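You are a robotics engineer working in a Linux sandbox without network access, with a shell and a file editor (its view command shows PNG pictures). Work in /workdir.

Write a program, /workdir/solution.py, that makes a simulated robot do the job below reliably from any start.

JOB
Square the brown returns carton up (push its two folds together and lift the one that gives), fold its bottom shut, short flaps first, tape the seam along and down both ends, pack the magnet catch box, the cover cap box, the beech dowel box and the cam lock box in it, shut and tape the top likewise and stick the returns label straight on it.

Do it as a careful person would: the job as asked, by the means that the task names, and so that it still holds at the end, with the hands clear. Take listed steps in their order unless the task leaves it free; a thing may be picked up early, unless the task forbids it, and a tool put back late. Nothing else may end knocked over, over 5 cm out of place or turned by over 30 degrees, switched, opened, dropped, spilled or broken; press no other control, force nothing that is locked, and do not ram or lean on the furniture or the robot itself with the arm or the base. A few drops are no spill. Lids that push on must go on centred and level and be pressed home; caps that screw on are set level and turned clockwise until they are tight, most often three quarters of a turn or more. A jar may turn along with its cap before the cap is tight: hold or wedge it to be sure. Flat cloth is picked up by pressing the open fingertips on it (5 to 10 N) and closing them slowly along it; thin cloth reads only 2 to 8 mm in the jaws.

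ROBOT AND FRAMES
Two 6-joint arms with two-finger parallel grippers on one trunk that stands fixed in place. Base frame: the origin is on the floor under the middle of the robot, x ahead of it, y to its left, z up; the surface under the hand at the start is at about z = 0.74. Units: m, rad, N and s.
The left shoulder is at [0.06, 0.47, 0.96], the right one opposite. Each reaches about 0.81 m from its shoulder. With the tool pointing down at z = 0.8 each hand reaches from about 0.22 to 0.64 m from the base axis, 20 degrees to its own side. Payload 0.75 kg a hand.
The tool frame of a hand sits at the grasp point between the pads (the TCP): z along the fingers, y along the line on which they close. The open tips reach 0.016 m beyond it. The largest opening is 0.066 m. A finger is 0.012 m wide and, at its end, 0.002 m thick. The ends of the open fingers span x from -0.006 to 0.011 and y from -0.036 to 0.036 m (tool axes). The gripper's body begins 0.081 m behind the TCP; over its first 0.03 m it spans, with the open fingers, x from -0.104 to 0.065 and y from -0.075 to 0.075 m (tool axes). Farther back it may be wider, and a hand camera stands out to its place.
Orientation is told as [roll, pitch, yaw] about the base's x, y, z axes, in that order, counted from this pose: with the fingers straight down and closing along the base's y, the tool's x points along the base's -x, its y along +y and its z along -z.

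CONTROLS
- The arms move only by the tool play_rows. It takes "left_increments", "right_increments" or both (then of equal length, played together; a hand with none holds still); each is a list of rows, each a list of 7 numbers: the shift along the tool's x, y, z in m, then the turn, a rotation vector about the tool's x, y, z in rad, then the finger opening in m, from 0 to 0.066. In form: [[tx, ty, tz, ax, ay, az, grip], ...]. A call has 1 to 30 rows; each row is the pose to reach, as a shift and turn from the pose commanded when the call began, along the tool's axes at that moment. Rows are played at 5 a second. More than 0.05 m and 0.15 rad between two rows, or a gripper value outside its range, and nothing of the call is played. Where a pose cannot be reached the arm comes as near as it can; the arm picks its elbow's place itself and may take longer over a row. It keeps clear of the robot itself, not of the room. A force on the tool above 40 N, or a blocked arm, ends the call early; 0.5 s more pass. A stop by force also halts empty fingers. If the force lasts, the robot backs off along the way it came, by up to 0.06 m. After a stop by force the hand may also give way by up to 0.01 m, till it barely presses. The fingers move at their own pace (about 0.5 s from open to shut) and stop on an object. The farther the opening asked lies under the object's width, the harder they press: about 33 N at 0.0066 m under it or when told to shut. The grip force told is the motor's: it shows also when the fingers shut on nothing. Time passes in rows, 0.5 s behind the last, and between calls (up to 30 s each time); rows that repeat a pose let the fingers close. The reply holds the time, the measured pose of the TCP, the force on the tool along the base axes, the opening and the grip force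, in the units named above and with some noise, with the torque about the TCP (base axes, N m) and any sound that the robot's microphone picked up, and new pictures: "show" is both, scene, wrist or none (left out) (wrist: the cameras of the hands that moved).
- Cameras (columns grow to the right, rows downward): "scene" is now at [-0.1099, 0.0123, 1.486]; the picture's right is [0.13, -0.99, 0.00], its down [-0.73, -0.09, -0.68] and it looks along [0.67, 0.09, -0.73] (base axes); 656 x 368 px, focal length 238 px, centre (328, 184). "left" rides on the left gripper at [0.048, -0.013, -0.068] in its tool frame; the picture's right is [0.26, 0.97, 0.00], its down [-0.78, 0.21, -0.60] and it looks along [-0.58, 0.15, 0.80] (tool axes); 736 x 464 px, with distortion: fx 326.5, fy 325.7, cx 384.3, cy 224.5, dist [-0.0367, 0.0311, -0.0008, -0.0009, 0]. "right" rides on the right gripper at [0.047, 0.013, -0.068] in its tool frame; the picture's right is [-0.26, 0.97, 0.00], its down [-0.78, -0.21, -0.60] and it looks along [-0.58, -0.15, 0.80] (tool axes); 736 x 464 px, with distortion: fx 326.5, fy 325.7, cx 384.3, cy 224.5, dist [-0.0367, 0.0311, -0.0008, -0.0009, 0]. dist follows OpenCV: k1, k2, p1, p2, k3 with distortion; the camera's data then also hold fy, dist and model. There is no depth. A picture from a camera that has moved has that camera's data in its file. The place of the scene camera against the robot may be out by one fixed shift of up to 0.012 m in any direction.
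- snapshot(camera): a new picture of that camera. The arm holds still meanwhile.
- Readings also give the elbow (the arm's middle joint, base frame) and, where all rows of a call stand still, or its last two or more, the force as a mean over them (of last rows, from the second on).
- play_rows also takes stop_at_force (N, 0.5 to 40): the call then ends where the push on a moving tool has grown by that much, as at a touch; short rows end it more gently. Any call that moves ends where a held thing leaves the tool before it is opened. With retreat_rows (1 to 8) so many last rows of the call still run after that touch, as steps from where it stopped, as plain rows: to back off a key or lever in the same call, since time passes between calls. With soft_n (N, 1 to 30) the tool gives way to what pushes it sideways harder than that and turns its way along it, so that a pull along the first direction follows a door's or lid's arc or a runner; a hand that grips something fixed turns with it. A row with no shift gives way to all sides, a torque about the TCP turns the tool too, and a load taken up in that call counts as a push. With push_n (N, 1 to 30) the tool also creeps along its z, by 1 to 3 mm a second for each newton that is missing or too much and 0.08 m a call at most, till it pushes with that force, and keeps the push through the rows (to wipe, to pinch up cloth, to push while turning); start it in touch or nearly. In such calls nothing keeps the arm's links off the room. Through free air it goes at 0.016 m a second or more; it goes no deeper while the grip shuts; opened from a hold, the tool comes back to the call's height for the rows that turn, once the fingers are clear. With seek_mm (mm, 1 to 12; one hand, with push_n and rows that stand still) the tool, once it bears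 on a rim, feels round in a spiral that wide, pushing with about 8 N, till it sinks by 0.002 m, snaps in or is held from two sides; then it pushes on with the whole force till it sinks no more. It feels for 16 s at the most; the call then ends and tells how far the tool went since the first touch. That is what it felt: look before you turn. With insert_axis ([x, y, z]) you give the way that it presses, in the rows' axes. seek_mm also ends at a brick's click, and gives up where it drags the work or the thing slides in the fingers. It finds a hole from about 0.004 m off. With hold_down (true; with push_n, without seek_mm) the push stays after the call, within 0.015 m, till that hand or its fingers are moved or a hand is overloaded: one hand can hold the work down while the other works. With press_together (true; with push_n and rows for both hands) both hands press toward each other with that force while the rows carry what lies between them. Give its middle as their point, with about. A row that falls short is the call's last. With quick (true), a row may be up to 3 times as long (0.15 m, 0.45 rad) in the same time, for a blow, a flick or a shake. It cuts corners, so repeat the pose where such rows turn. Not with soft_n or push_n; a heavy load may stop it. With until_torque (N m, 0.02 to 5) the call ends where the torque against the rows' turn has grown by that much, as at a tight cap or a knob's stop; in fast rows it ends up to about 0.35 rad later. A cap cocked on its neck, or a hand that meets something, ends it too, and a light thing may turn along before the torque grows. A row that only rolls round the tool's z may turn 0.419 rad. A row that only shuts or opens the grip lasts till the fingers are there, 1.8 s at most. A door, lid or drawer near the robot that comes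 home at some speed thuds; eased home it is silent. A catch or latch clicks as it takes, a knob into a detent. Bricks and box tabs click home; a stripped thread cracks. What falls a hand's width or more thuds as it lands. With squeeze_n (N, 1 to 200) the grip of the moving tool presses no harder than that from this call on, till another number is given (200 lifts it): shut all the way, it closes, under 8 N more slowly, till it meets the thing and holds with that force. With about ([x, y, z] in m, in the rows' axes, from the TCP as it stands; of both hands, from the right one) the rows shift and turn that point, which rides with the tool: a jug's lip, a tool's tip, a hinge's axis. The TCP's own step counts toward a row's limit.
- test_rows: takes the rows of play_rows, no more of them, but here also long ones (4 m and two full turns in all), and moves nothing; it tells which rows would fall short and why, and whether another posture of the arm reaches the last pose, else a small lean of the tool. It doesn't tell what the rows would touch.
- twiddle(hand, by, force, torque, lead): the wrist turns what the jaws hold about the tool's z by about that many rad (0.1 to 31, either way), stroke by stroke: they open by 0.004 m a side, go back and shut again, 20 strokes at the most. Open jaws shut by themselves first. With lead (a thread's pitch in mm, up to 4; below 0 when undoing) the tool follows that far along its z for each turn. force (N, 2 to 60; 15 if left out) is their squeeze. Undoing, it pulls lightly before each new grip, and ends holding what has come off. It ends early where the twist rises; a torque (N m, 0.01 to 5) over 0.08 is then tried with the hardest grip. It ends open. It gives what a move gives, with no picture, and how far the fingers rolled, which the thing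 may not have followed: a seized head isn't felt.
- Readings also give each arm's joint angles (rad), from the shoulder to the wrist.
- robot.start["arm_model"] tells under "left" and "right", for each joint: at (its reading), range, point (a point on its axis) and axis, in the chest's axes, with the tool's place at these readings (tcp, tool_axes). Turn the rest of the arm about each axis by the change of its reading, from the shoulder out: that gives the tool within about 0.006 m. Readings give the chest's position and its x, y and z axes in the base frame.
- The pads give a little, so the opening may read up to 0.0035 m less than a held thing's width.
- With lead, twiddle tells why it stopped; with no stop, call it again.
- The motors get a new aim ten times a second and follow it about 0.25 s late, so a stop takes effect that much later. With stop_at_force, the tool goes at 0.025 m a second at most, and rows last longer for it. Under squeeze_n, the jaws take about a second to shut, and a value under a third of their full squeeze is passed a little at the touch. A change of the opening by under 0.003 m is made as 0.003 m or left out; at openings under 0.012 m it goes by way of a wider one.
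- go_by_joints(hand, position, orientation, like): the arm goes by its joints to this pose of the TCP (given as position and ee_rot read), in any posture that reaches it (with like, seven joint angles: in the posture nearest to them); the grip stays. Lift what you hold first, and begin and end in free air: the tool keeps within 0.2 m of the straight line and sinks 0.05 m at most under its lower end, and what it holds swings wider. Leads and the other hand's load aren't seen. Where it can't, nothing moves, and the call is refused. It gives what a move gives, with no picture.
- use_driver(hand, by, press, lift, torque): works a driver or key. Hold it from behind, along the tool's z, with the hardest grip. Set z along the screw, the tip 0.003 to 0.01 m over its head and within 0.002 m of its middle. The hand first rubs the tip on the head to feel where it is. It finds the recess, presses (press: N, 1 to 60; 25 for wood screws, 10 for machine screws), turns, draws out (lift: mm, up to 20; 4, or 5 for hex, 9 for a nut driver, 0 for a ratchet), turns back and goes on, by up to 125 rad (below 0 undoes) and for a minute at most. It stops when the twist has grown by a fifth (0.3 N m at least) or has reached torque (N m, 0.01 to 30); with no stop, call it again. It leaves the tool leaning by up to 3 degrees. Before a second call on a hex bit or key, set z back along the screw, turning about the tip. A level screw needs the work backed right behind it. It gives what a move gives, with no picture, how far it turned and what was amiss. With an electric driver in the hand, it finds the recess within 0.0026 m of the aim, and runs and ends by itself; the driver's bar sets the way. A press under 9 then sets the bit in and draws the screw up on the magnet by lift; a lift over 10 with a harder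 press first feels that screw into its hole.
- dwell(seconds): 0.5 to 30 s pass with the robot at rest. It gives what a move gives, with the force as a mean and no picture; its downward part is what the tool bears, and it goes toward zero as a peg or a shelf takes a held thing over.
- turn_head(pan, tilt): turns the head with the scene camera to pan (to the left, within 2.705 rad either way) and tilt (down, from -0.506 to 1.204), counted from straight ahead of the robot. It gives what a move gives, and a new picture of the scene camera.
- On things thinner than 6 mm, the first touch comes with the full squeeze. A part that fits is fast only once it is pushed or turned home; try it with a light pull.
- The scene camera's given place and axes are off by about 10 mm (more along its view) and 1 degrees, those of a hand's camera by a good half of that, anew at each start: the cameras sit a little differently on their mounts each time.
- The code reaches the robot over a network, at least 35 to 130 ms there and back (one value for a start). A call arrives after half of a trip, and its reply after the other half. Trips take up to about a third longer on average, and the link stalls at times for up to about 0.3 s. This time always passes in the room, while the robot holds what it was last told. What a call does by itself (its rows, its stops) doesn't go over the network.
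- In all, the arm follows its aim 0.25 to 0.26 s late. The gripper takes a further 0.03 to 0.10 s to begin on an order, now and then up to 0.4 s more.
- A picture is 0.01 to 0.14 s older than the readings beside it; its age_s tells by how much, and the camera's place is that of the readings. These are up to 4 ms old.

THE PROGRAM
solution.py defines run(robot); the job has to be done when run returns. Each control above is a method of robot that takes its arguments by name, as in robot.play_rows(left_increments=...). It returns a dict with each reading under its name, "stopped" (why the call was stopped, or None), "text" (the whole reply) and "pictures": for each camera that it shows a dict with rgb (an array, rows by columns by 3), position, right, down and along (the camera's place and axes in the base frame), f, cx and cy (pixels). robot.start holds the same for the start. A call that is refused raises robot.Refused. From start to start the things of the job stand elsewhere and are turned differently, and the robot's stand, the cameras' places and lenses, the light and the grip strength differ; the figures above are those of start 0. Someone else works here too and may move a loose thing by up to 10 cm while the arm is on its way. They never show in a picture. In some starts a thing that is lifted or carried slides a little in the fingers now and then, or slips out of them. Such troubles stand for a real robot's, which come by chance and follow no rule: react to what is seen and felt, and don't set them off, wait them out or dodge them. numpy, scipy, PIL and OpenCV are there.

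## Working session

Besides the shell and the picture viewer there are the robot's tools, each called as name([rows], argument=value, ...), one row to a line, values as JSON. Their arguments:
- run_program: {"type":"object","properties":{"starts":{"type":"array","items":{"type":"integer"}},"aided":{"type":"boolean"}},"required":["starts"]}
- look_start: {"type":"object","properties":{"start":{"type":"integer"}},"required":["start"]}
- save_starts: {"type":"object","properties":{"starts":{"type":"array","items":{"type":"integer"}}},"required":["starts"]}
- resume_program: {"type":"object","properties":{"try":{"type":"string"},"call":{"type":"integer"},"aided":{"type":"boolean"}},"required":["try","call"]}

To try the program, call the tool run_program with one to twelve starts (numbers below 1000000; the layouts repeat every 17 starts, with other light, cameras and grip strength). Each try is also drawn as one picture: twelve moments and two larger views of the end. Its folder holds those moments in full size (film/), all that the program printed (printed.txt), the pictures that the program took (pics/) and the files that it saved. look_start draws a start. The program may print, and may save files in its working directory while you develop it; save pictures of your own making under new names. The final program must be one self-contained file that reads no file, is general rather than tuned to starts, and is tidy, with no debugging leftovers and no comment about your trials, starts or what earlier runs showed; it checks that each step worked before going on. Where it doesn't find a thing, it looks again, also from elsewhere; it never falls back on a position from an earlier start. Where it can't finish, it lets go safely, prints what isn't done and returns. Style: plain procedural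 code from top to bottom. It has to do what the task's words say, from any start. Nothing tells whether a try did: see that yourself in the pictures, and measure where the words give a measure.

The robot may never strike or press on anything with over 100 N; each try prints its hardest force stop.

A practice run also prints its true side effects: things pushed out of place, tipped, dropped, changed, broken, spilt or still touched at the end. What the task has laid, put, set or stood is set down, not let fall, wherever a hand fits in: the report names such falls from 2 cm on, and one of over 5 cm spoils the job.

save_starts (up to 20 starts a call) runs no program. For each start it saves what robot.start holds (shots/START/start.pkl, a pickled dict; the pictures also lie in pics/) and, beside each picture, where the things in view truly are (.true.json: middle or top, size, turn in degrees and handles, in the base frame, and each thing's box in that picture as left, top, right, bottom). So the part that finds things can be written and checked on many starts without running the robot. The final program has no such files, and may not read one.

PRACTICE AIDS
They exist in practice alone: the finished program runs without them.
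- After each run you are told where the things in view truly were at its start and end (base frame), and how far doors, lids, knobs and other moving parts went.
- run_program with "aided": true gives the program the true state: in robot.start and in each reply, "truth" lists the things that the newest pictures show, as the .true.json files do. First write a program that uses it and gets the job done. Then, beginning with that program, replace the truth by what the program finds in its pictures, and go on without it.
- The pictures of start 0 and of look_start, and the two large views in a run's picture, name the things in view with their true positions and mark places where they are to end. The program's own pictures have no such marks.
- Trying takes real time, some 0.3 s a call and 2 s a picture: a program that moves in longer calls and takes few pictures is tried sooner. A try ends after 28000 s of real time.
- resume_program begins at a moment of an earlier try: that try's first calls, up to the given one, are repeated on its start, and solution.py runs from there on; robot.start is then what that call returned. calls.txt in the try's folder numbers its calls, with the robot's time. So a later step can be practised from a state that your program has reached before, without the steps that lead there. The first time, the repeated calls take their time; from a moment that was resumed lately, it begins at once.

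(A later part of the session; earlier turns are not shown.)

View /workdir/dev/m0.png

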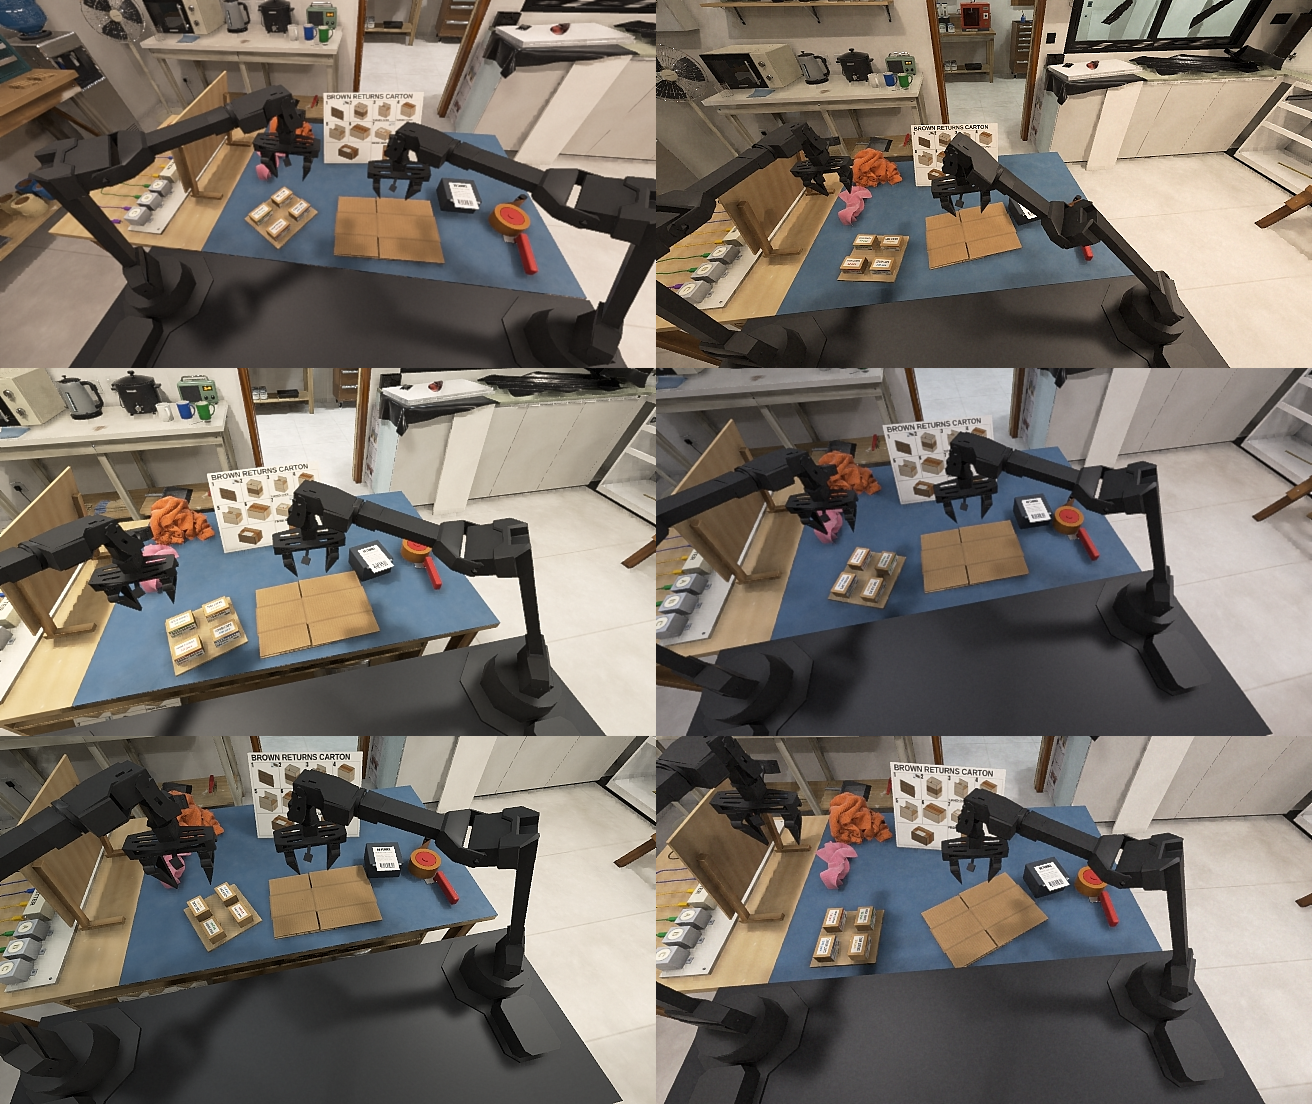

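View /workdir/dev/m1.png

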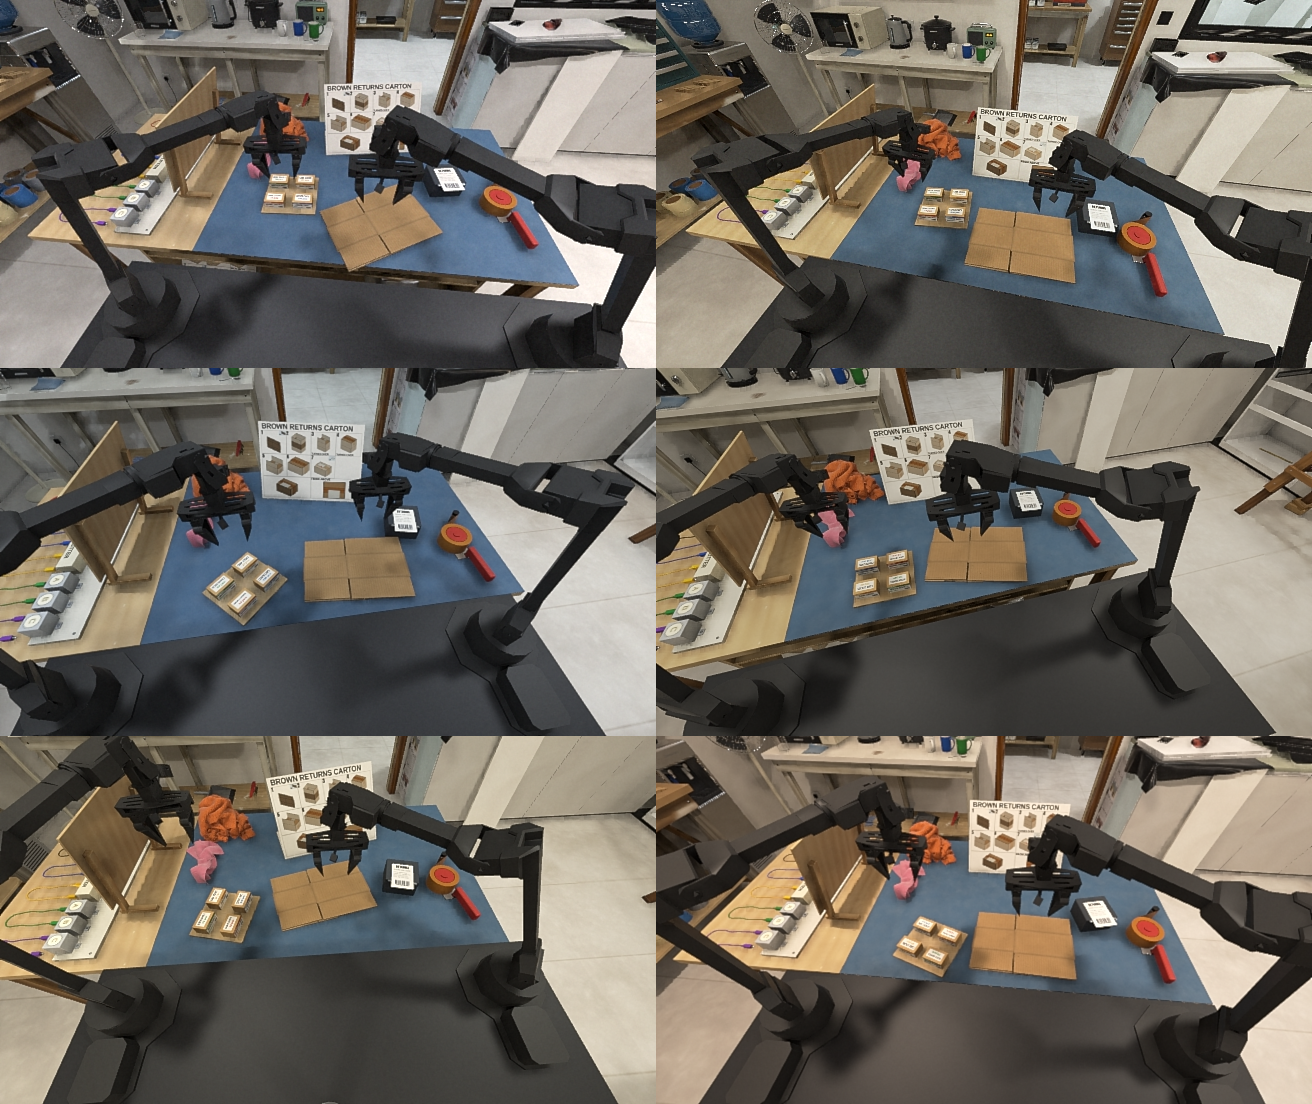

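View /workdir/dev/m2.png

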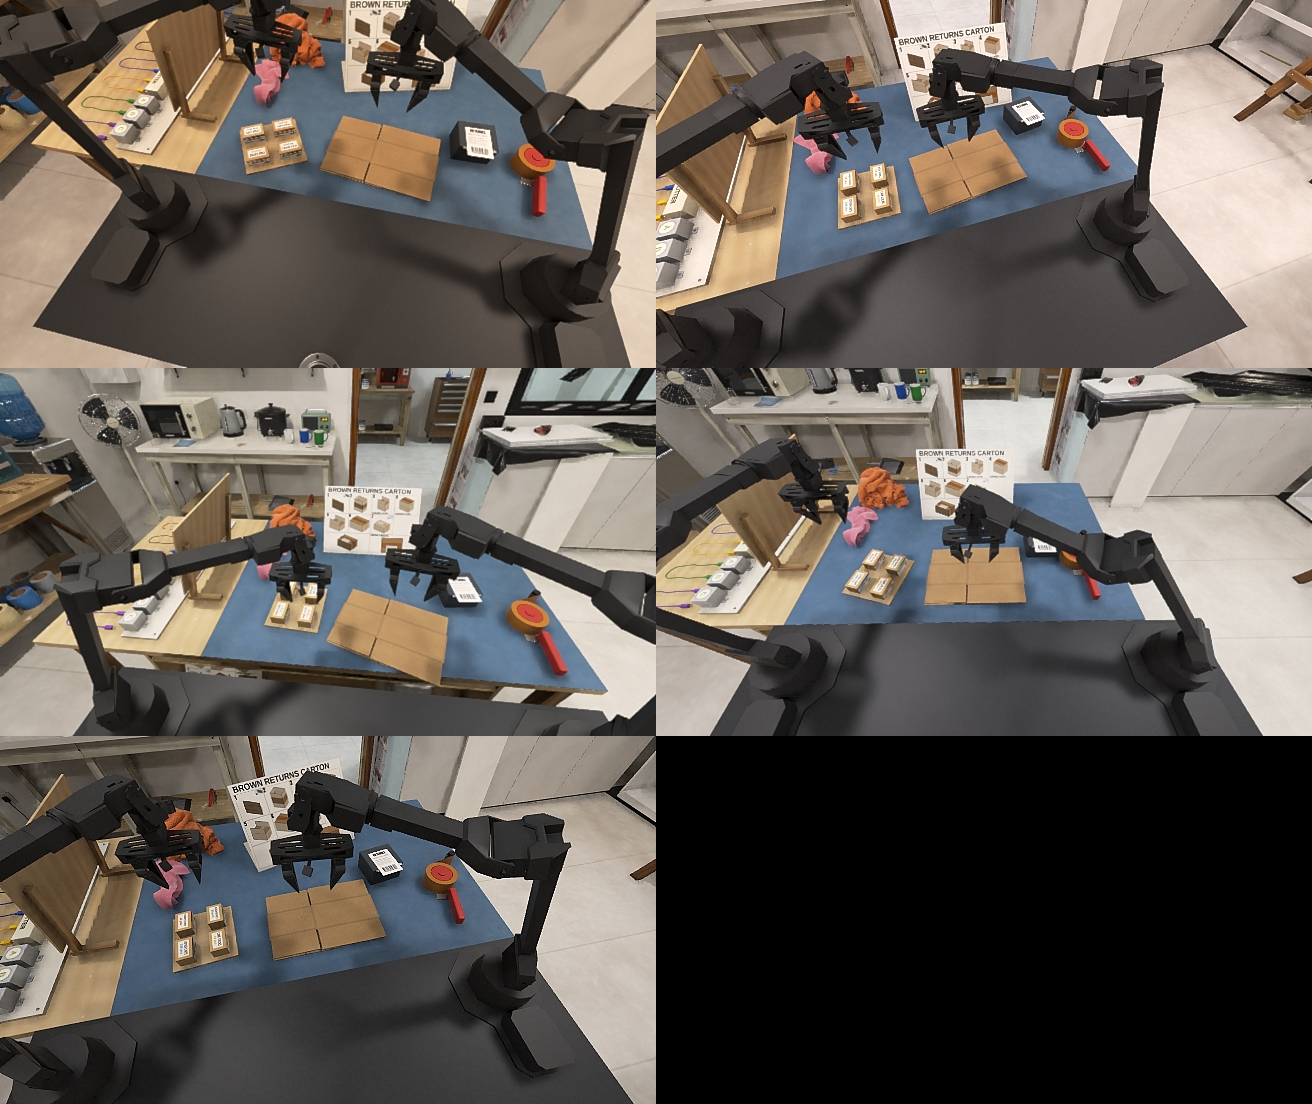

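```bash
cd /workdir; cat > dev/kin.py <<'EOF'
import pickle, numpy as np
from scipy.spatial.transform import Rotation as Rot
d=pickle.load(open('shots/0/start.pkl','rb'))
am=d['arm_model']
for h in am:
    m=am[h]
    P=np.array(m['point']);A=np.array(m['axis']);q=m['at']
    tcp=np.array(m['tcp']);R=np.array(m['tool_axes']).T
    # undo joints from the wrist inward
    P=P.copy();A=A.copy()
    for i in range(6,-1,-1):
        if i==2: continue
        r=Rot.from_rotvec(-q[i]*A[i]/np.linalg.norm(A[i])).as_matrix()
        for j in range(i+1,7):
            P[j]=P[i]+r@(P[j]-P[i]);A[j]=r@A[j]
        tcp=P[i]+r@(tcp-P[i]);R=r@R
    print(h);print(np.round(P,4));print(np.round(A,3));print(np.round(tcp,4));print(np.round(R,3))
EOF
python3 dev/kin.py
```

```text
left
[[ 0.06    0.47   -0.048 ]
 [ 0.06    0.47    0.    ]
 [ 0.06    0.47    0.    ]
 [ 0.1195  0.47    0.3   ]
 [ 0.1196  0.4699  0.5001]
 [ 0.1196  0.47    0.6   ]
 [ 0.1196  0.4699  0.7049]]
[[ 0.  0. -1.]
 [ 0.  1.  0.]
 [ 0.  0.  0.]
 [ 0.  1. -0.]
 [-0. -0. -1.]
 [ 0.  1. -0.]
 [-0. -0. -1.]]
[0.1195 0.47   0.7999]
[[ 1.     0.001 -0.001]
 [-0.001  1.     0.   ]
 [ 0.001 -0.     1.   ]]
right
[[ 0.06   -0.47   -0.0481]
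 [ 0.06   -0.47   -0.    ]
 [ 0.06   -0.47   -0.    ]
 [ 0.1196 -0.47    0.3   ]
 [ 0.1196 -0.47    0.5   ]
 [ 0.1196 -0.47    0.6   ]
 [ 0.1196 -0.47    0.7047]]
[[ 0.  0.  1.]
 [-0.  1.  0.]
 [ 0.  0.  0.]
 [-0.  1. -0.]
 [ 0. -0.  1.]
 [ 0.  1.  0.]
 [ 0. -0.  1.]]
[ 0.1195 -0.47    0.7997]
[[ 1.    -0.001 -0.001]
 [ 0.001  1.    -0.   ]
 [ 0.001  0.     1.   ]]
```

```bash
cd /workdir; cat > dev/lib0.py <<'EOF'
import math
import time
import pickle
import numpy as np
import cv2
from scipy.spatial.transform import Rotation as Rot

HANDS = ("left", "right")
DOWN = np.diag([-1.0, 1.0, -1.0])
OPEN = 0.066
X, Y, Z = np.eye(3)
S = {}

def vec(*a): return np.array(a, float)
def unit(v): return np.asarray(v, float) / np.linalg.norm(v)
def rot(axis, deg): return Rot.from_rotvec(unit(axis) * math.radians(deg)).as_matrix()
def rotvec(R): return Rot.from_matrix(R).as_rotvec()
def from_rotvec(v): return Rot.from_rotvec(v).as_matrix()
def frame(z, x=None, y=None):
    z = unit(z)
    if x is not None:
        x = unit(x - z * (z @ x)); y = np.cross(z, x)
    else:
        y = unit(y - z * (z @ y)); x = np.cross(y, z)
    return np.column_stack([x, y, z])
def rpy_to_R(e): return Rot.from_euler("xyz", e).as_matrix() @ DOWN
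def R_to_rpy(R): return Rot.from_matrix(R @ DOWN.T).as_euler("xyz")

LIMITS = np.array([[-3.054, 3.054], [-1.815, 1.2217], [0.035, 3.106], [-3.054, 3.054], [-1.8326, 2.199], [-3.054, 3.054]])
UPPER, BEND = math.hypot(0.0595, 0.3), math.atan2(0.0595, 0.3)
def shoulder(h): return vec(0.06, 0.47 if h == "left" else -0.47, 0.96)
def ry(a): return from_rotvec(Y * a)
def rz(a): return from_rotvec(Z * a)
def fk(h, q):
    s = -1 if h == "left" else 1
    R1 = rz(s * q[0]) @ ry(q[1]); e = shoulder(h) + R1 @ vec(0.0595, 0, 0.3)
    R2 = R1 @ ry(q[2]); w = e + R2[:, 2] * 0.3
    R = R2 @ rz(s * q[3]) @ ry(q[4]) @ rz(s * q[5])
    return w + 0.2 * R[:, 2], R, e, w
def ik(h, p, R):
    s = -1 if h == "left" else 1
    w = p - 0.2 * R[:, 2] - shoulder(h)
    q0 = math.atan2(w[1], w[0]); r = math.hypot(w[0], w[1]); d = math.hypot(r, w[2])
    c = (d * d - UPPER ** 2 - 0.09) / (2 * UPPER * 0.3)
    if abs(c) > 1: return []
    b = math.acos(c)
    a = math.atan2(r, w[2]) - math.atan2(0.3 * math.sin(b), UPPER + 0.3 * math.cos(b))
    q1, q2 = a - BEND, b + BEND
    M = (rz(q0) @ ry(q1 + q2)).T @ R
    out = []
    for f in (1, -1):
        q4 = f * math.acos(max(-1, min(1, M[2, 2])))
        q3 = math.atan2(f * M[1, 2], f * M[0, 2]); q5 = math.atan2(f * M[2, 1], -f * M[2, 0])
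        out.append(np.array([s * q0, q1, q2, s * q3, q4, s * q5]))
    return out
def margin(q): return float(np.min(np.minimum(q - LIMITS[:, 0], LIMITS[:, 1] - q)))

def take(r):
    S["r"] = r
    for h in HANDS:
        if h + "_position" in r:
            S[h]["p"] = np.array(r[h + "_position"], float)
            S[h]["R"] = rpy_to_R(r[h + "_ee_rot"])
            S[h]["q"] = np.delete(np.array(r[h + "_joint angles"], float), 2)
            S[h]["f"] = np.array(r[h + "_force"], float)
            S[h]["w"] = r[h + "_gripper_width"]
    return r

def begin(robot):
    S["robot"] = robot
    for h in HANDS: S[h] = {}
    take(robot.start)
    for h in HANDS:
        S[h].update(cp=S[h]["p"].copy(), cR=S[h]["R"].copy(), g=OPEN)

def play(paths, **kw):
    """paths: hand -> list of (p, R, grip) commanded poses."""
    n = len(next(iter(paths.values())))
    r = None
    for i in range(0, n, 30):
        args = {}
        for h, path in paths.items():
            cp, cR = S[h]["cp"], S[h]["cR"]
            args[h + "_increments"] = [[*map(float, cR.T @ (p - cp)), *map(float, rotvec(cR.T @ R)), float(g)] for p, R, g in path[i:i + 30]]
        r = take(S["robot"].play_rows(**args, **kw))
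        for h, path in paths.items():
            S[h]["cp"], S[h]["cR"], S[h]["g"] = path[i:i + 30][-1]
        if r["stopped"]:
            print("STOP", r["stopped"])
            for h in paths:
                S[h]["cp"], S[h]["cR"] = S[h]["p"].copy(), S[h]["R"].copy()
            break
    return r

def line(p0, R0, p1, R1, g, n):
    v = rotvec(R0.T @ R1)
    return [(p0 + (p1 - p0) * k / n, R0 @ from_rotvec(v * k / n), g) for k in range(1, n + 1)]
def count(p0, R0, p1, R1, step=0.04, turn=0.14):
    return max(1, math.ceil(np.linalg.norm(p1 - p0) / step), math.ceil(np.linalg.norm(rotvec(R0.T @ R1)) / turn))
def move(step=0.04, turn=0.14, opts={}, **goals):
    goals = {h: (S[h]["cp"] if g[0] is None else np.array(g[0], float), S[h]["cR"] if g[1] is None else g[1], g[2] if len(g) > 2 else S[h]["g"]) for h, g in goals.items()}
    n = max(count(S[h]["cp"], S[h]["cR"], p, R, step, turn) for h, (p, R, g) in goals.items())
    return play({h: line(S[h]["cp"], S[h]["cR"], p, R, g, n) for h, (p, R, g) in goals.items()}, **opts)

CAM = {"left": (vec(0.048, -0.013, -0.068), np.column_stack([unit([0.26, 0.97, 0]), unit([-0.78, 0.21, -0.60]), unit([-0.58, 0.15, 0.80])])),
       "right": (vec(0.047, 0.013, -0.068), np.column_stack([unit([-0.26, 0.97, 0]), unit([-0.78, -0.21, -0.60]), unit([-0.58, -0.15, 0.80])]))}
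def look_pose(h, eye, target, up):
    """Tool pose that puts the hand camera at eye looking at target, with the picture's top toward up."""
    a = unit(np.array(target, float) - eye); C = frame(a, y=-np.array(up, float))
    u, _, vt = np.linalg.svd(CAM[h][1]); R = C @ (u @ vt).T
    return np.array(eye, float) - R @ CAM[h][0], R
def snap(c, name=None):
    r = S["robot"].snapshot(camera=c)
    pic = r["pictures"][c]
    if name:
        with open(name + ".pkl", "wb") as f:
            pickle.dump({"pic": pic, "truth": r.get("truth"), "state": {h: dict(S[h]) for h in HANDS}}, f)
    return pic
def show(tag=""):
    for h in HANDS:
        s = S[h]
        print(tag, h, "p", s["p"].round(4), "err_mm", ((s["p"] - s["cp"]) * 1000).round(1), "rerr", np.degrees(rotvec(s["R"] @ s["cR"].T)).round(1), "f", s["f"], "w", s["w"], "q", s["q"].round(2))
EOF
cat > dev/e1.py <<'EOF'

def run(robot):
    begin(robot)
    print(robot.start.keys())
    t=time.time()
    move(left=(vec(0.3,0.4,1.05),DOWN), right=(vec(0.35,-0.2,1.05),DOWN))
    print(S['r'].keys()); print(S['r']['text'])
    show('a')
    views=[((0.48,-0.02,0.98),(0.76,-0.02,0.88),(-0.3,0,-1)),
           ((0.56,0.05,0.99),(0.74,0.05,0.93),(0,0,-1)),
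           ((0.56,-0.1,0.99),(0.74,-0.1,0.93),(0,0,-1)),
           ((0.56,-0.1,0.90),(0.72,-0.1,0.83),(0,0,-1)),
           ((0.56,0.05,0.90),(0.72,0.05,0.83),(0,0,-1)),
           ((0.40,-0.55,0.98),(0.45,-0.55,0.75),(-1,0,0)),
           ((0.40,-0.38,0.98),(0.5,-0.38,0.8),(-1,0,0)),
           ]
    for i,(e,tg,up) in enumerate(views):
        p,R=look_pose('right',vec(*e),tg,up)
        print([ (q.round(2),round(margin(q),2)) for q in ik('right',p,R)])
        move(right=(p,R)); show(i)
        r=S['robot'].snapshot(camera='right')
        if i==0: print(r.keys(), r['text'])
    robot.turn_head(pan=0,tilt=0.9)
    print(time.time()-t)
EOF
cat dev/lib0.py dev/e1.py > solution.py; python3 -c "
exec(open('dev/lib0.py').read())
d=pickle.load(open('shots/1/start.pkl','rb'))
for h in HANDS:
    q=np.delete(d[h+'_joint angles'],2); p,R,e,w=fk(h,q); print(p,d[h+'_position'],R_to_rpy(R),d[h+'_ee_rot'],ik(h,p,R))
"
```

```text
[0.43850321 0.37777502 1.04860937] [0.4388, 0.3774, 1.0493] [ 0.00291323  0.0120605  -0.00198243] [0.001, 0.011, -0.002] [array([ 2.39000000e-01,  1.10000000e-01,  1.47100000e+00, -8.96954202e-19,
        1.57300000e+00,  2.37000000e-01]), array([ 0.239     ,  0.11      ,  1.471     ,  3.14159265, -1.573     ,
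       -2.90459265])]
[ 0.2900261  -0.01389835  1.07687024] [0.2898, -0.0136, 1.0774] [-0.01471584  0.00946581  0.00286015] [-0.014, 0.009, 0.004] [array([1.103e+00, 7.470e-01, 3.490e-01, 2.000e-03, 2.063e+00, 1.101e+00]), array([ 1.103     ,  0.747     ,  0.349     , -3.13959265, -2.063     ,
       -2.04059265])]
```

run_program(starts=[0], aided=true)

```text
start 0: the program ran to its end; ended at 16 s after 16 calls; force stops 0; side effects: none; picture: runs/003_start0/film.png
truly, at the start (base frame, m): brown returns carton middle [0.39, -0.04, 0.742], turned -88.0 degrees; magnet catch box middle [0.322, 0.259, 0.767], turned -33.0 degrees; brown returns carton inside top [0.346, -0.042, 0.818], turned -88.0 degrees; cover cap box middle [0.409, 0.203, 0.767], turned -33.0 degrees; beech dowel box middle [0.374, 0.34, 0.767], turned -33.0 degrees; cam lock box middle [0.461, 0.284, 0.767], turned -33.0 degrees; returns label middle [0.514, -0.385, 0.815], turned -90.0 degrees; brown returns carton front bottom flap middle [0.301, -0.044, 0.742], turned to 0.0 degrees (shut 90.0, open 0.0); brown returns carton left bottom flap middle [0.304, -0.013, 0.748], turned to 0.0 degrees (shut 90.0, open 0.0); brown returns carton back bottom flap middle [0.307, -0.193, 0.751], turned to 0.0 degrees (shut 90.0, open 0.0); brown returns carton left wall middle [0.389, -0.01, 0.748], turned to 2.0 degrees (shut 90.0, open 0.0); brown returns carton back wall middle [0.396, -0.19, 0.751], turned to 178.0 degrees (shut 90.0, open 0.0); brown returns carton front top flap middle [0.479, -0.037, 0.742], turned to 0.0 degrees (shut 90.0, open 0.0); brown returns carton left top flap middle [0.474, -0.007, 0.748], turned to 0.0 degrees (shut 90.0, open 0.0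); brown returns carton back top flap middle [0.484, -0.187, 0.751], turned to 0.0 degrees (shut 90.0, open 0.0); returns board middle [0.392, 0.272, 0.744], turned -33.0 degrees
truly, at the end (base frame, m): brown returns carton middle [0.39, -0.04, 0.742], turned -88.0 degrees; magnet catch box middle [0.322, 0.259, 0.767], turned -33.0 degrees; brown returns carton inside top [0.346, -0.042, 0.818], turned -88.0 degrees; cover cap box middle [0.409, 0.203, 0.767], turned -33.0 degrees; beech dowel box middle [0.374, 0.34, 0.767], turned -33.0 degrees; cam lock box middle [0.461, 0.284, 0.767], turned -33.0 degrees; returns label middle [0.514, -0.385, 0.815], turned -90.0 degrees; red tape gun middle [0.419, -0.545, 0.769], turned -8.0 degrees; label feeder middle [0.54, -0.385, 0.777], turned -90.0 degrees; brown returns carton right bottom flap middle [0.312, -0.223, 0.744], turned to -0.0 degrees (shut 90.0, open 0.0); brown returns carton right wall middle [0.397, -0.22, 0.744], turned to 2.0 degrees (shut 90.0, open 0.0); brown returns carton back bottom flap middle [0.307, -0.193, 0.751], turned to 0.0 degrees (shut 90.0, open 0.0); brown returns carton back wall middle [0.396, -0.19, 0.751], turned to 178.0 degrees (shut 90.0, open 0.0); brown returns carton right top flap middle [0.482, -0.217, 0.744], turned to -0.0 degrees (shut 90.0, open 0.0); brown returns carton back top flap middle [0.484, -0.187, 0.751], turned to 0.0 degrees (shut 90.0, open 0.0); returns board middle [0.392, 0.272, 0.744], turned -33.0 degrees
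truly, parts that move: brown returns carton front bottom flap turns from 90 (shut) to 0 (open) degrees: 0 at the start, 0 to 0 on the way, 0 at the end; brown returns carton left bottom flap turns from 90 (shut) to 0 (open) degrees: 0 at the start, 0 to 0 on the way, 0 at the end; brown returns carton back bottom flap turns from 90 (shut) to 0 (open) degrees: 0 at the start, 0 to 0 on the way, 0 at the end; brown returns carton left wall turns from 90 (shut) to 0 (open) degrees: 2 at the start, 2 to 2 on the way, 2 at the end; brown returns carton back wall turns from 90 (shut) to 0 (open) degrees: 178 at the start, 178 to 178 on the way, 178 at the end; brown returns carton front top flap turns from 90 (shut) to 0 (open) degrees: 0 at the start, 0 to 0 on the way, 0 at the end; brown returns carton left top flap turns from 90 (shut) to 0 (open) degrees: 0 at the start, 0 to 0 on the way, 0 at the end; brown returns carton back top flap turns from 90 (shut) to 0 (open) degrees: 0 at the start, 0 to 0 on the way, 0 at the end
2  0.4 -0.1] f [6.7 6.6 2.4] w 0.0659 q [0.75 0.14 1.44 0.   1.57 0.75]
[]
0 left p [0.3013 0.3993 1.0476] err_mm [ 1.3 -0.7 -2.4] rerr [-0.1  0.8  0. ] f [ 7.3 -2.   2.9] w 0.0659 q [ 0.28 -0.35  1.97  0.01  1.53  0.28]
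0 right p [ 0.5476 -0.0311  0.9526] err_mm [-10.7 -10.5   2.2] rerr [ 0.5  2.2 -0.4] f [-3.9 -6.3 -0.1] w 0.0659 q [ 0.85  1.07  0.27 -0.41  1.44  0.58]
dict_keys(['stopped', 'text', 'taken', 'truth', 'pictures']) taken
[]
1 left p [0.3012 0.3993 1.0475] err_mm [ 1.2 -0.7 -2.5] rerr [-0.1  0.8  0. ] f [ 5.9 -2.5  1.8] w 0.0659 q [ 0.28 -0.35  1.97  0.01  1.53  0.28]
1 right p [ 0.5486 -0.0302  0.9564] err_mm [-90.3 -79.6  -5.7] rerr [ 0.6  2.8 -0.5] f [-1.7 -3.9  1.2] w 0.0659 q [ 0.86  1.07  0.25 -0.41  1.44  0.58]
[]
2 left p [0.301  0.3994 1.0474] err_mm [ 1.  -0.6 -2.6] rerr [-0.2  0.8  0. ] f [ 5.5 -2.3  2.8] w 0.0659 q [ 0.28 -0.35  1.97  0.01  1.53  0.28]
2 right p [ 0.5469 -0.177   0.9383] err_mm [-92.  -76.4 -23.8] rerr [-0.5  4.  -0.7] f [9.1 7.1 0.3] w 0.0659 q [ 0.66  0.51  1.35 -0.43  0.9   0.61]
[]
3 left p [0.3009 0.3994 1.0473] err_mm [ 0.9 -0.6 -2.7] rerr [-0.2  0.8  0. ] f [ 6.3 -2.2  2.2] w 0.0659 q [ 0.28 -0.35  1.97  0.01  1.53  0.28]
3 right p [ 0.5406 -0.1753  0.8647] err_mm [-95.4 -74.7  -0.3] rerr [ 0.9  2.3 -0.1] f [1.5 1.8 3. ] w 0.0659 q [ 0.65  0.6   1.44 -0.4   0.76  0.64]
[]
4 left p [0.3008 0.3995 1.0472] err_mm [ 0.8 -0.5 -2.8] rerr [-0.2  0.8  0.1] f [ 5.2 -2.5  1.8] w 0.0659 q [ 0.28 -0.35  1.97  0.01  1.53  0.28]
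4 right p [ 0.5413 -0.0301  0.8598] err_mm [-94.7 -79.5  -5.2] rerr [ 0.5  2.7 -0.5] f [-11.5 -13.9  -0.8] w 0.0659 q [ 0.84  1.04  0.6  -0.37  1.2   0.68]
[(array([-0.18,  0.42,  1.6 , -0.08,  1.54, -0.42]), 0.66), (array([-0.18,  0.42,  1.6 ,  3.06, -1.54,  2.72]), -0.01)]
5 left p [0.3005 0.3995 1.0472] err_mm [ 0.5 -0.5 -2.8] rerr [-0.2  0.8  0.1] f [ 4.  -0.8  1.6] w 0.0659 q [ 0.28 -0.35  1.97  0.01  1.53  0.28]
5 right p [ 0.3181 -0.6196  0.8928] err_mm [-98.1 -69.   -5.1] rerr [ 1.6  1.8 -0.4] f [-6.2  2.4 -1.4] w 0.0659 q [-0.42  0.24  1.92 -0.16  1.42 -0.62]
[(array([ 0.22,  0.29,  1.71,  0.03,  1.27, -0.05]), 0.93), (array([ 0.22,  0.29,  1.71, -3.11, -1.27,  3.09]), -0.06)]
6 left p [0.3005 0.3996 1.0473] err_mm [ 0.5 -0.4 -2.7] rerr [-0.2  0.8  0.1] f [ 5.  -2.   0.6] w 0.0659 q [ 0.28 -0.35  1.97  0.01  1.53  0.28]
6 right p [ 0.3438 -0.4555  0.9009] err_mm [-95.5 -74.9  -5.2] rerr [ 1.2  3.7 -0.3] f [7.5 0.1 0. ] w 0.0659 q [ 0.03  0.04  2.1   0.03  1.2  -0.24]
15.141729831695557
```

```bash
cd /workdir; ls -R runs/003_start0 | head -60; cat runs/003_start0/calls.txt | cut -c1-300; head -c 2500 runs/003_start0/printed.txt
```

```text
runs/003_start0:
calls.txt
film
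film.png
pics
printed.txt
solution.py

runs/003_start0/film:
00_0s.png
01_0s.png
02_5s.png
03_5s.png
04_5s.png
05_13s.png
06_13s.png
07_16s.png
08_16s.png
09_16s.png
10_16s.png
11_16s.png

runs/003_start0/pics:
000_left.json
000_left.png
000_right.json
000_right.png
000_scene.json
000_scene.png
003_right.json
003_right.png
005_right.json
005_right.png
008_right.json
008_right.png
010_right.json
010_right.png
012_right.json
012_right.png
015_right.json
015_right.png
017_right.json
017_right.png
018_scene.json
018_scene.png
1 1.9 s play_rows
2 4.1 s play_rows
3 4.2 s snapshot
4 5.0 s play_rows
5 5.0 s snapshot
6 6.7 s play_rows
7 6.8 s snapshot
8 8.0 s play_rows
9 8.0 s snapshot
10 9.4 s play_rows
11 9.4 s snapshot
12 13.2 s play_rows
13 13.3 s snapshot
14 15.1 s play_rows
15 15.1 s snapshot
16 16.3 s turn_head
dict_keys(['stopped', 'text', 'clock', 'left_position', 'left_ee_rot', 'left_force', 'left_torque', 'left_gripper_width', 'left_finger_force', 'left_joint angles', 'left_elbow', 'right_position', 'right_ee_rot', 'right_force', 'right_torque', 'right_gripper_width', 'right_finger_force', 'right_joint angles', 'right_elbow', 'chest position', 'chest axes', 'head pan, tilt', 'truth', 'pictures', 'arm_model'])
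dict_keys(['stopped', 'text', 'clock', 'left_position', 'left_ee_rot', 'left_force', 'left_torque', 'left_gripper_width', 'left_finger_force', 'left_joint angles', 'left_elbow', 'right_position', 'right_ee_rot', 'right_force', 'right_torque', 'right_gripper_width', 'right_finger_force', 'right_joint angles', 'right_elbow', "left joints allow a turn about the tool's z of", "right joints allow a turn about the tool's z of", 'chest position', 'chest axes', 'head pan, tilt', 'truth', 'pictures'])
clock: 1.9
left_position: [0.3016, 0.3976, 1.048]
left_ee_rot: [-0.002, 0.014, -0.004]
left_force: [7.3, -2.3, 3.1]
left_torque: [0.08, 0.16, 0.0]
left_gripper_width: 0.0659
left_finger_force: 0.0
left_joint angles: [0.286, -0.342, 0.0, 1.963, 0.005, 1.534, 0.283]
left_elbow: [0.0169, 0.4831, 1.2631]
right_position: [0.3527, -0.1962, 1.0445]
right_ee_rot: [-0.004, 0.007, -0.002]
right_force: [6.7, 6.6, 2.4]
right_torque: [0.12, -0.22, -0.07]
right_gripper_width: 0.0659
right_finger_force: 0.0
right_joint angles: [0.75, 0.145, 0.0, 1.438, 0.003, 1.566, 0.752]
right_elbow: [0.1351, -0.3999, 1.248]
left joints allow a turn about the tool's z of: [3.316, -2.793]
right joints allow a turn about the tool's z of: [2.269, -3.665]
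chest position: [-0.0, -0.0, 0.9598]
chest axes: [[1.0, 0.0, 0.0], [0.0, 1.0, 0.0], [0.0, 0.0, 1.0]]
head pan, tilt: [0.126, 0.824]
a left p [0.3016 0.3976 1.048 ] err_mm [ 1.6 -2.4 -2. ] rerr [-0.1  0.8 -0.2] f [ 7.3 -2.3  3.1] w 0.0659 q [ 0.29 -0.34  1.96  0.    1.53  0.28]
a right p [ 0.3527 -0.1962  1.0445] err_mm [ 2.7  3.8 -5.5] rerr [-0.2  0.4 -0.1] f [6.7 6.6 2.4] w 0.0659 q [0.75 0.14 1.44 0.   1.57 0.75]
[]
0 left p [0.3013 0.3993 1.0476] err_mm [ 1.3 -0.7 -2.4] rerr [-0.1  0.8  0. ] f [ 7.3 -2.   2.9] w 0.0659 q [ 0.28 -0.35  1.97  0.01  1.53  0.28]
0 right p [ 0.5476 -0.0311  0.9526] err_mm [-10.7 -10.5   2.2] rerr [ 0.5  2.2 -0.4] f [-3.9 -6.3 -0.1] w 0.0659 q [ 0.85  1.07  0.27 -0.41  1.44  0.58]
dict_keys(['stopped', 'text', 'taken', 'truth', 'pictures']) taken
[]
1 left p [0.3012 0.3993 1.0475] err_mm [ 1.2 -0.7 -2.5] rerr [-0.1  0
```

View /workdir/runs/003_start0/film.png

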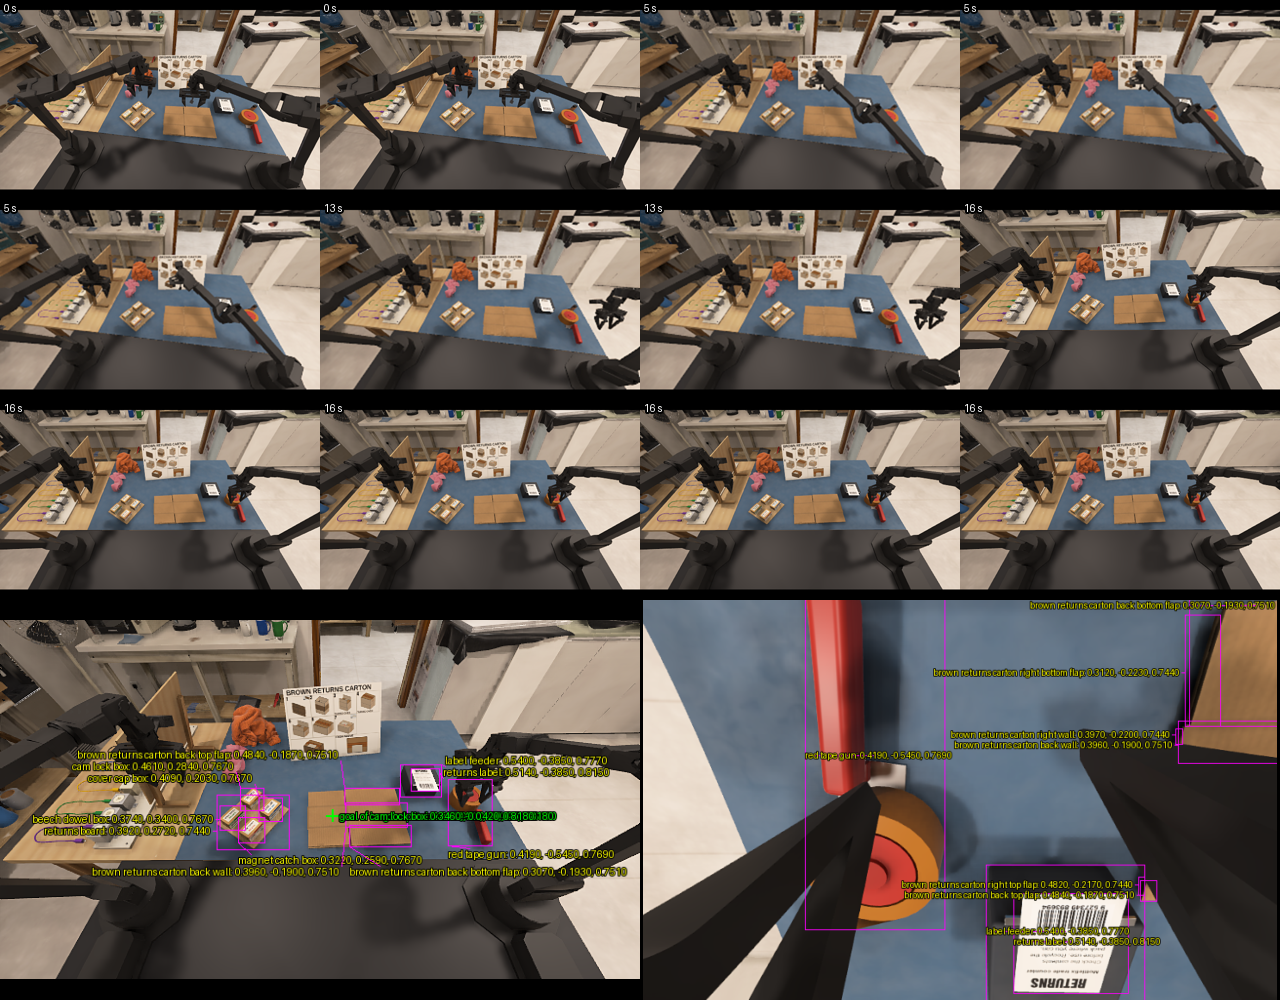

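```bash
cd /workdir; python3 -c "
from PIL import Image
import numpy as np
ims=[np.array(Image.open(f'runs/003_start0/pics/{n:03d}_right.png').convert('RGB').rotate(180)) for n in (3,8,10,12)]
Image.fromarray(np.vstack([np.hstack(ims[:2]),np.hstack(ims[2:])])).save('dev/v.png')"
```

```text
(no output)
```

View /workdir/dev/v.png

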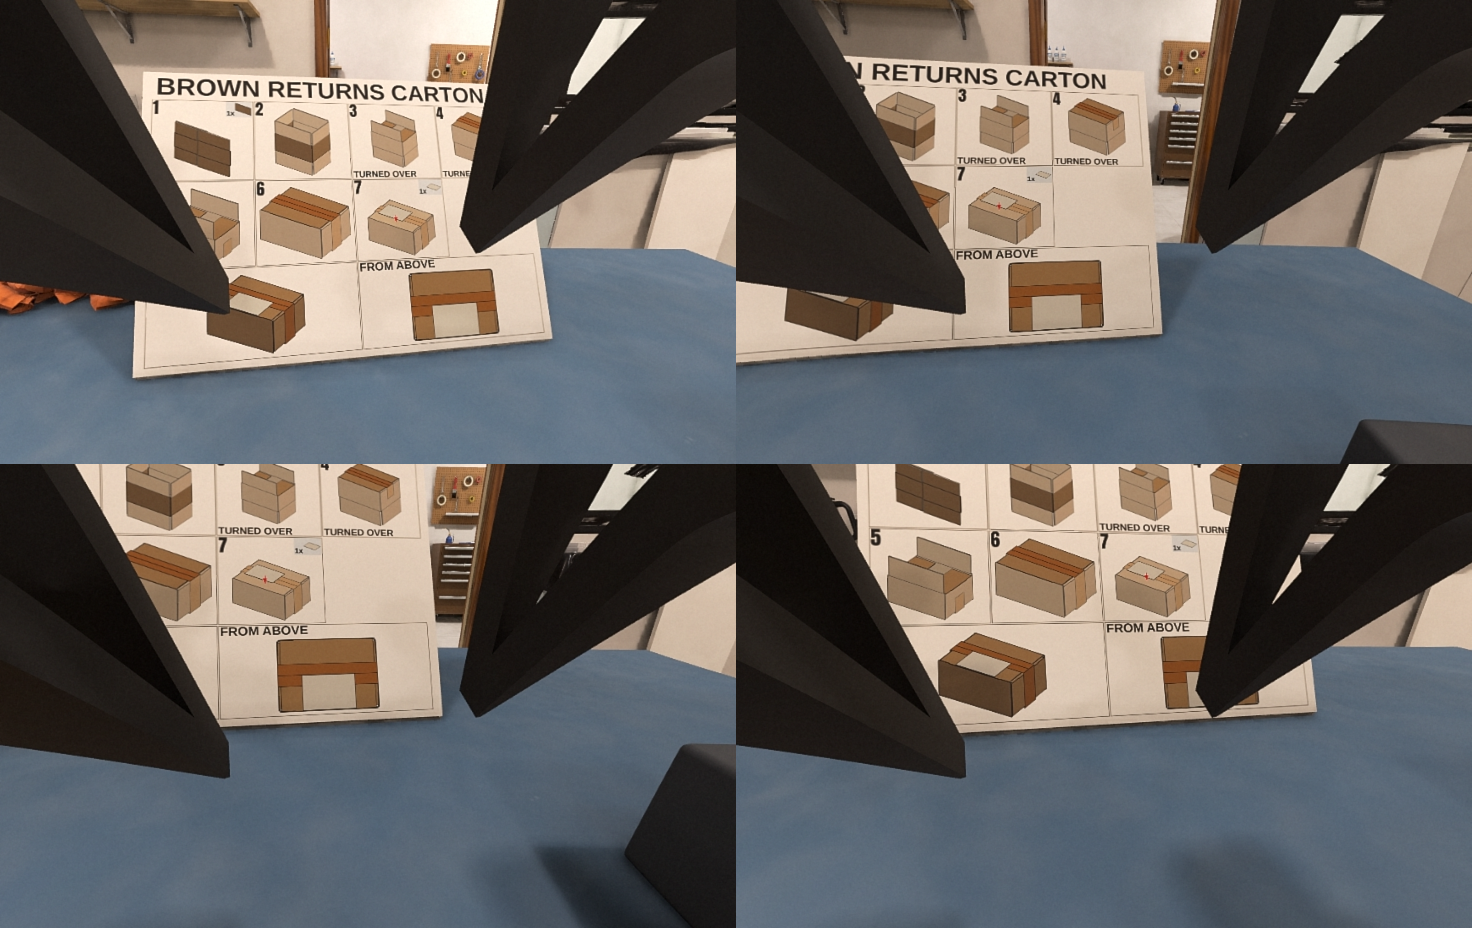

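```bash
cd /workdir; python3 -c "
from PIL import Image
import numpy as np
a=Image.open(f'runs/003_start0/pics/012_right.png').convert('RGB').rotate(180).crop((110,0,590,280)).resize((1440,840),Image.LANCZOS)
b=Image.open(f'runs/003_start0/pics/010_right.png').convert('RGB').rotate(180).crop((100,0,460,260)).resize((1080,780),Image.LANCZOS)
a.save('dev/v.png');b.save('dev/v2.png')"
```

```text
(no output)
```

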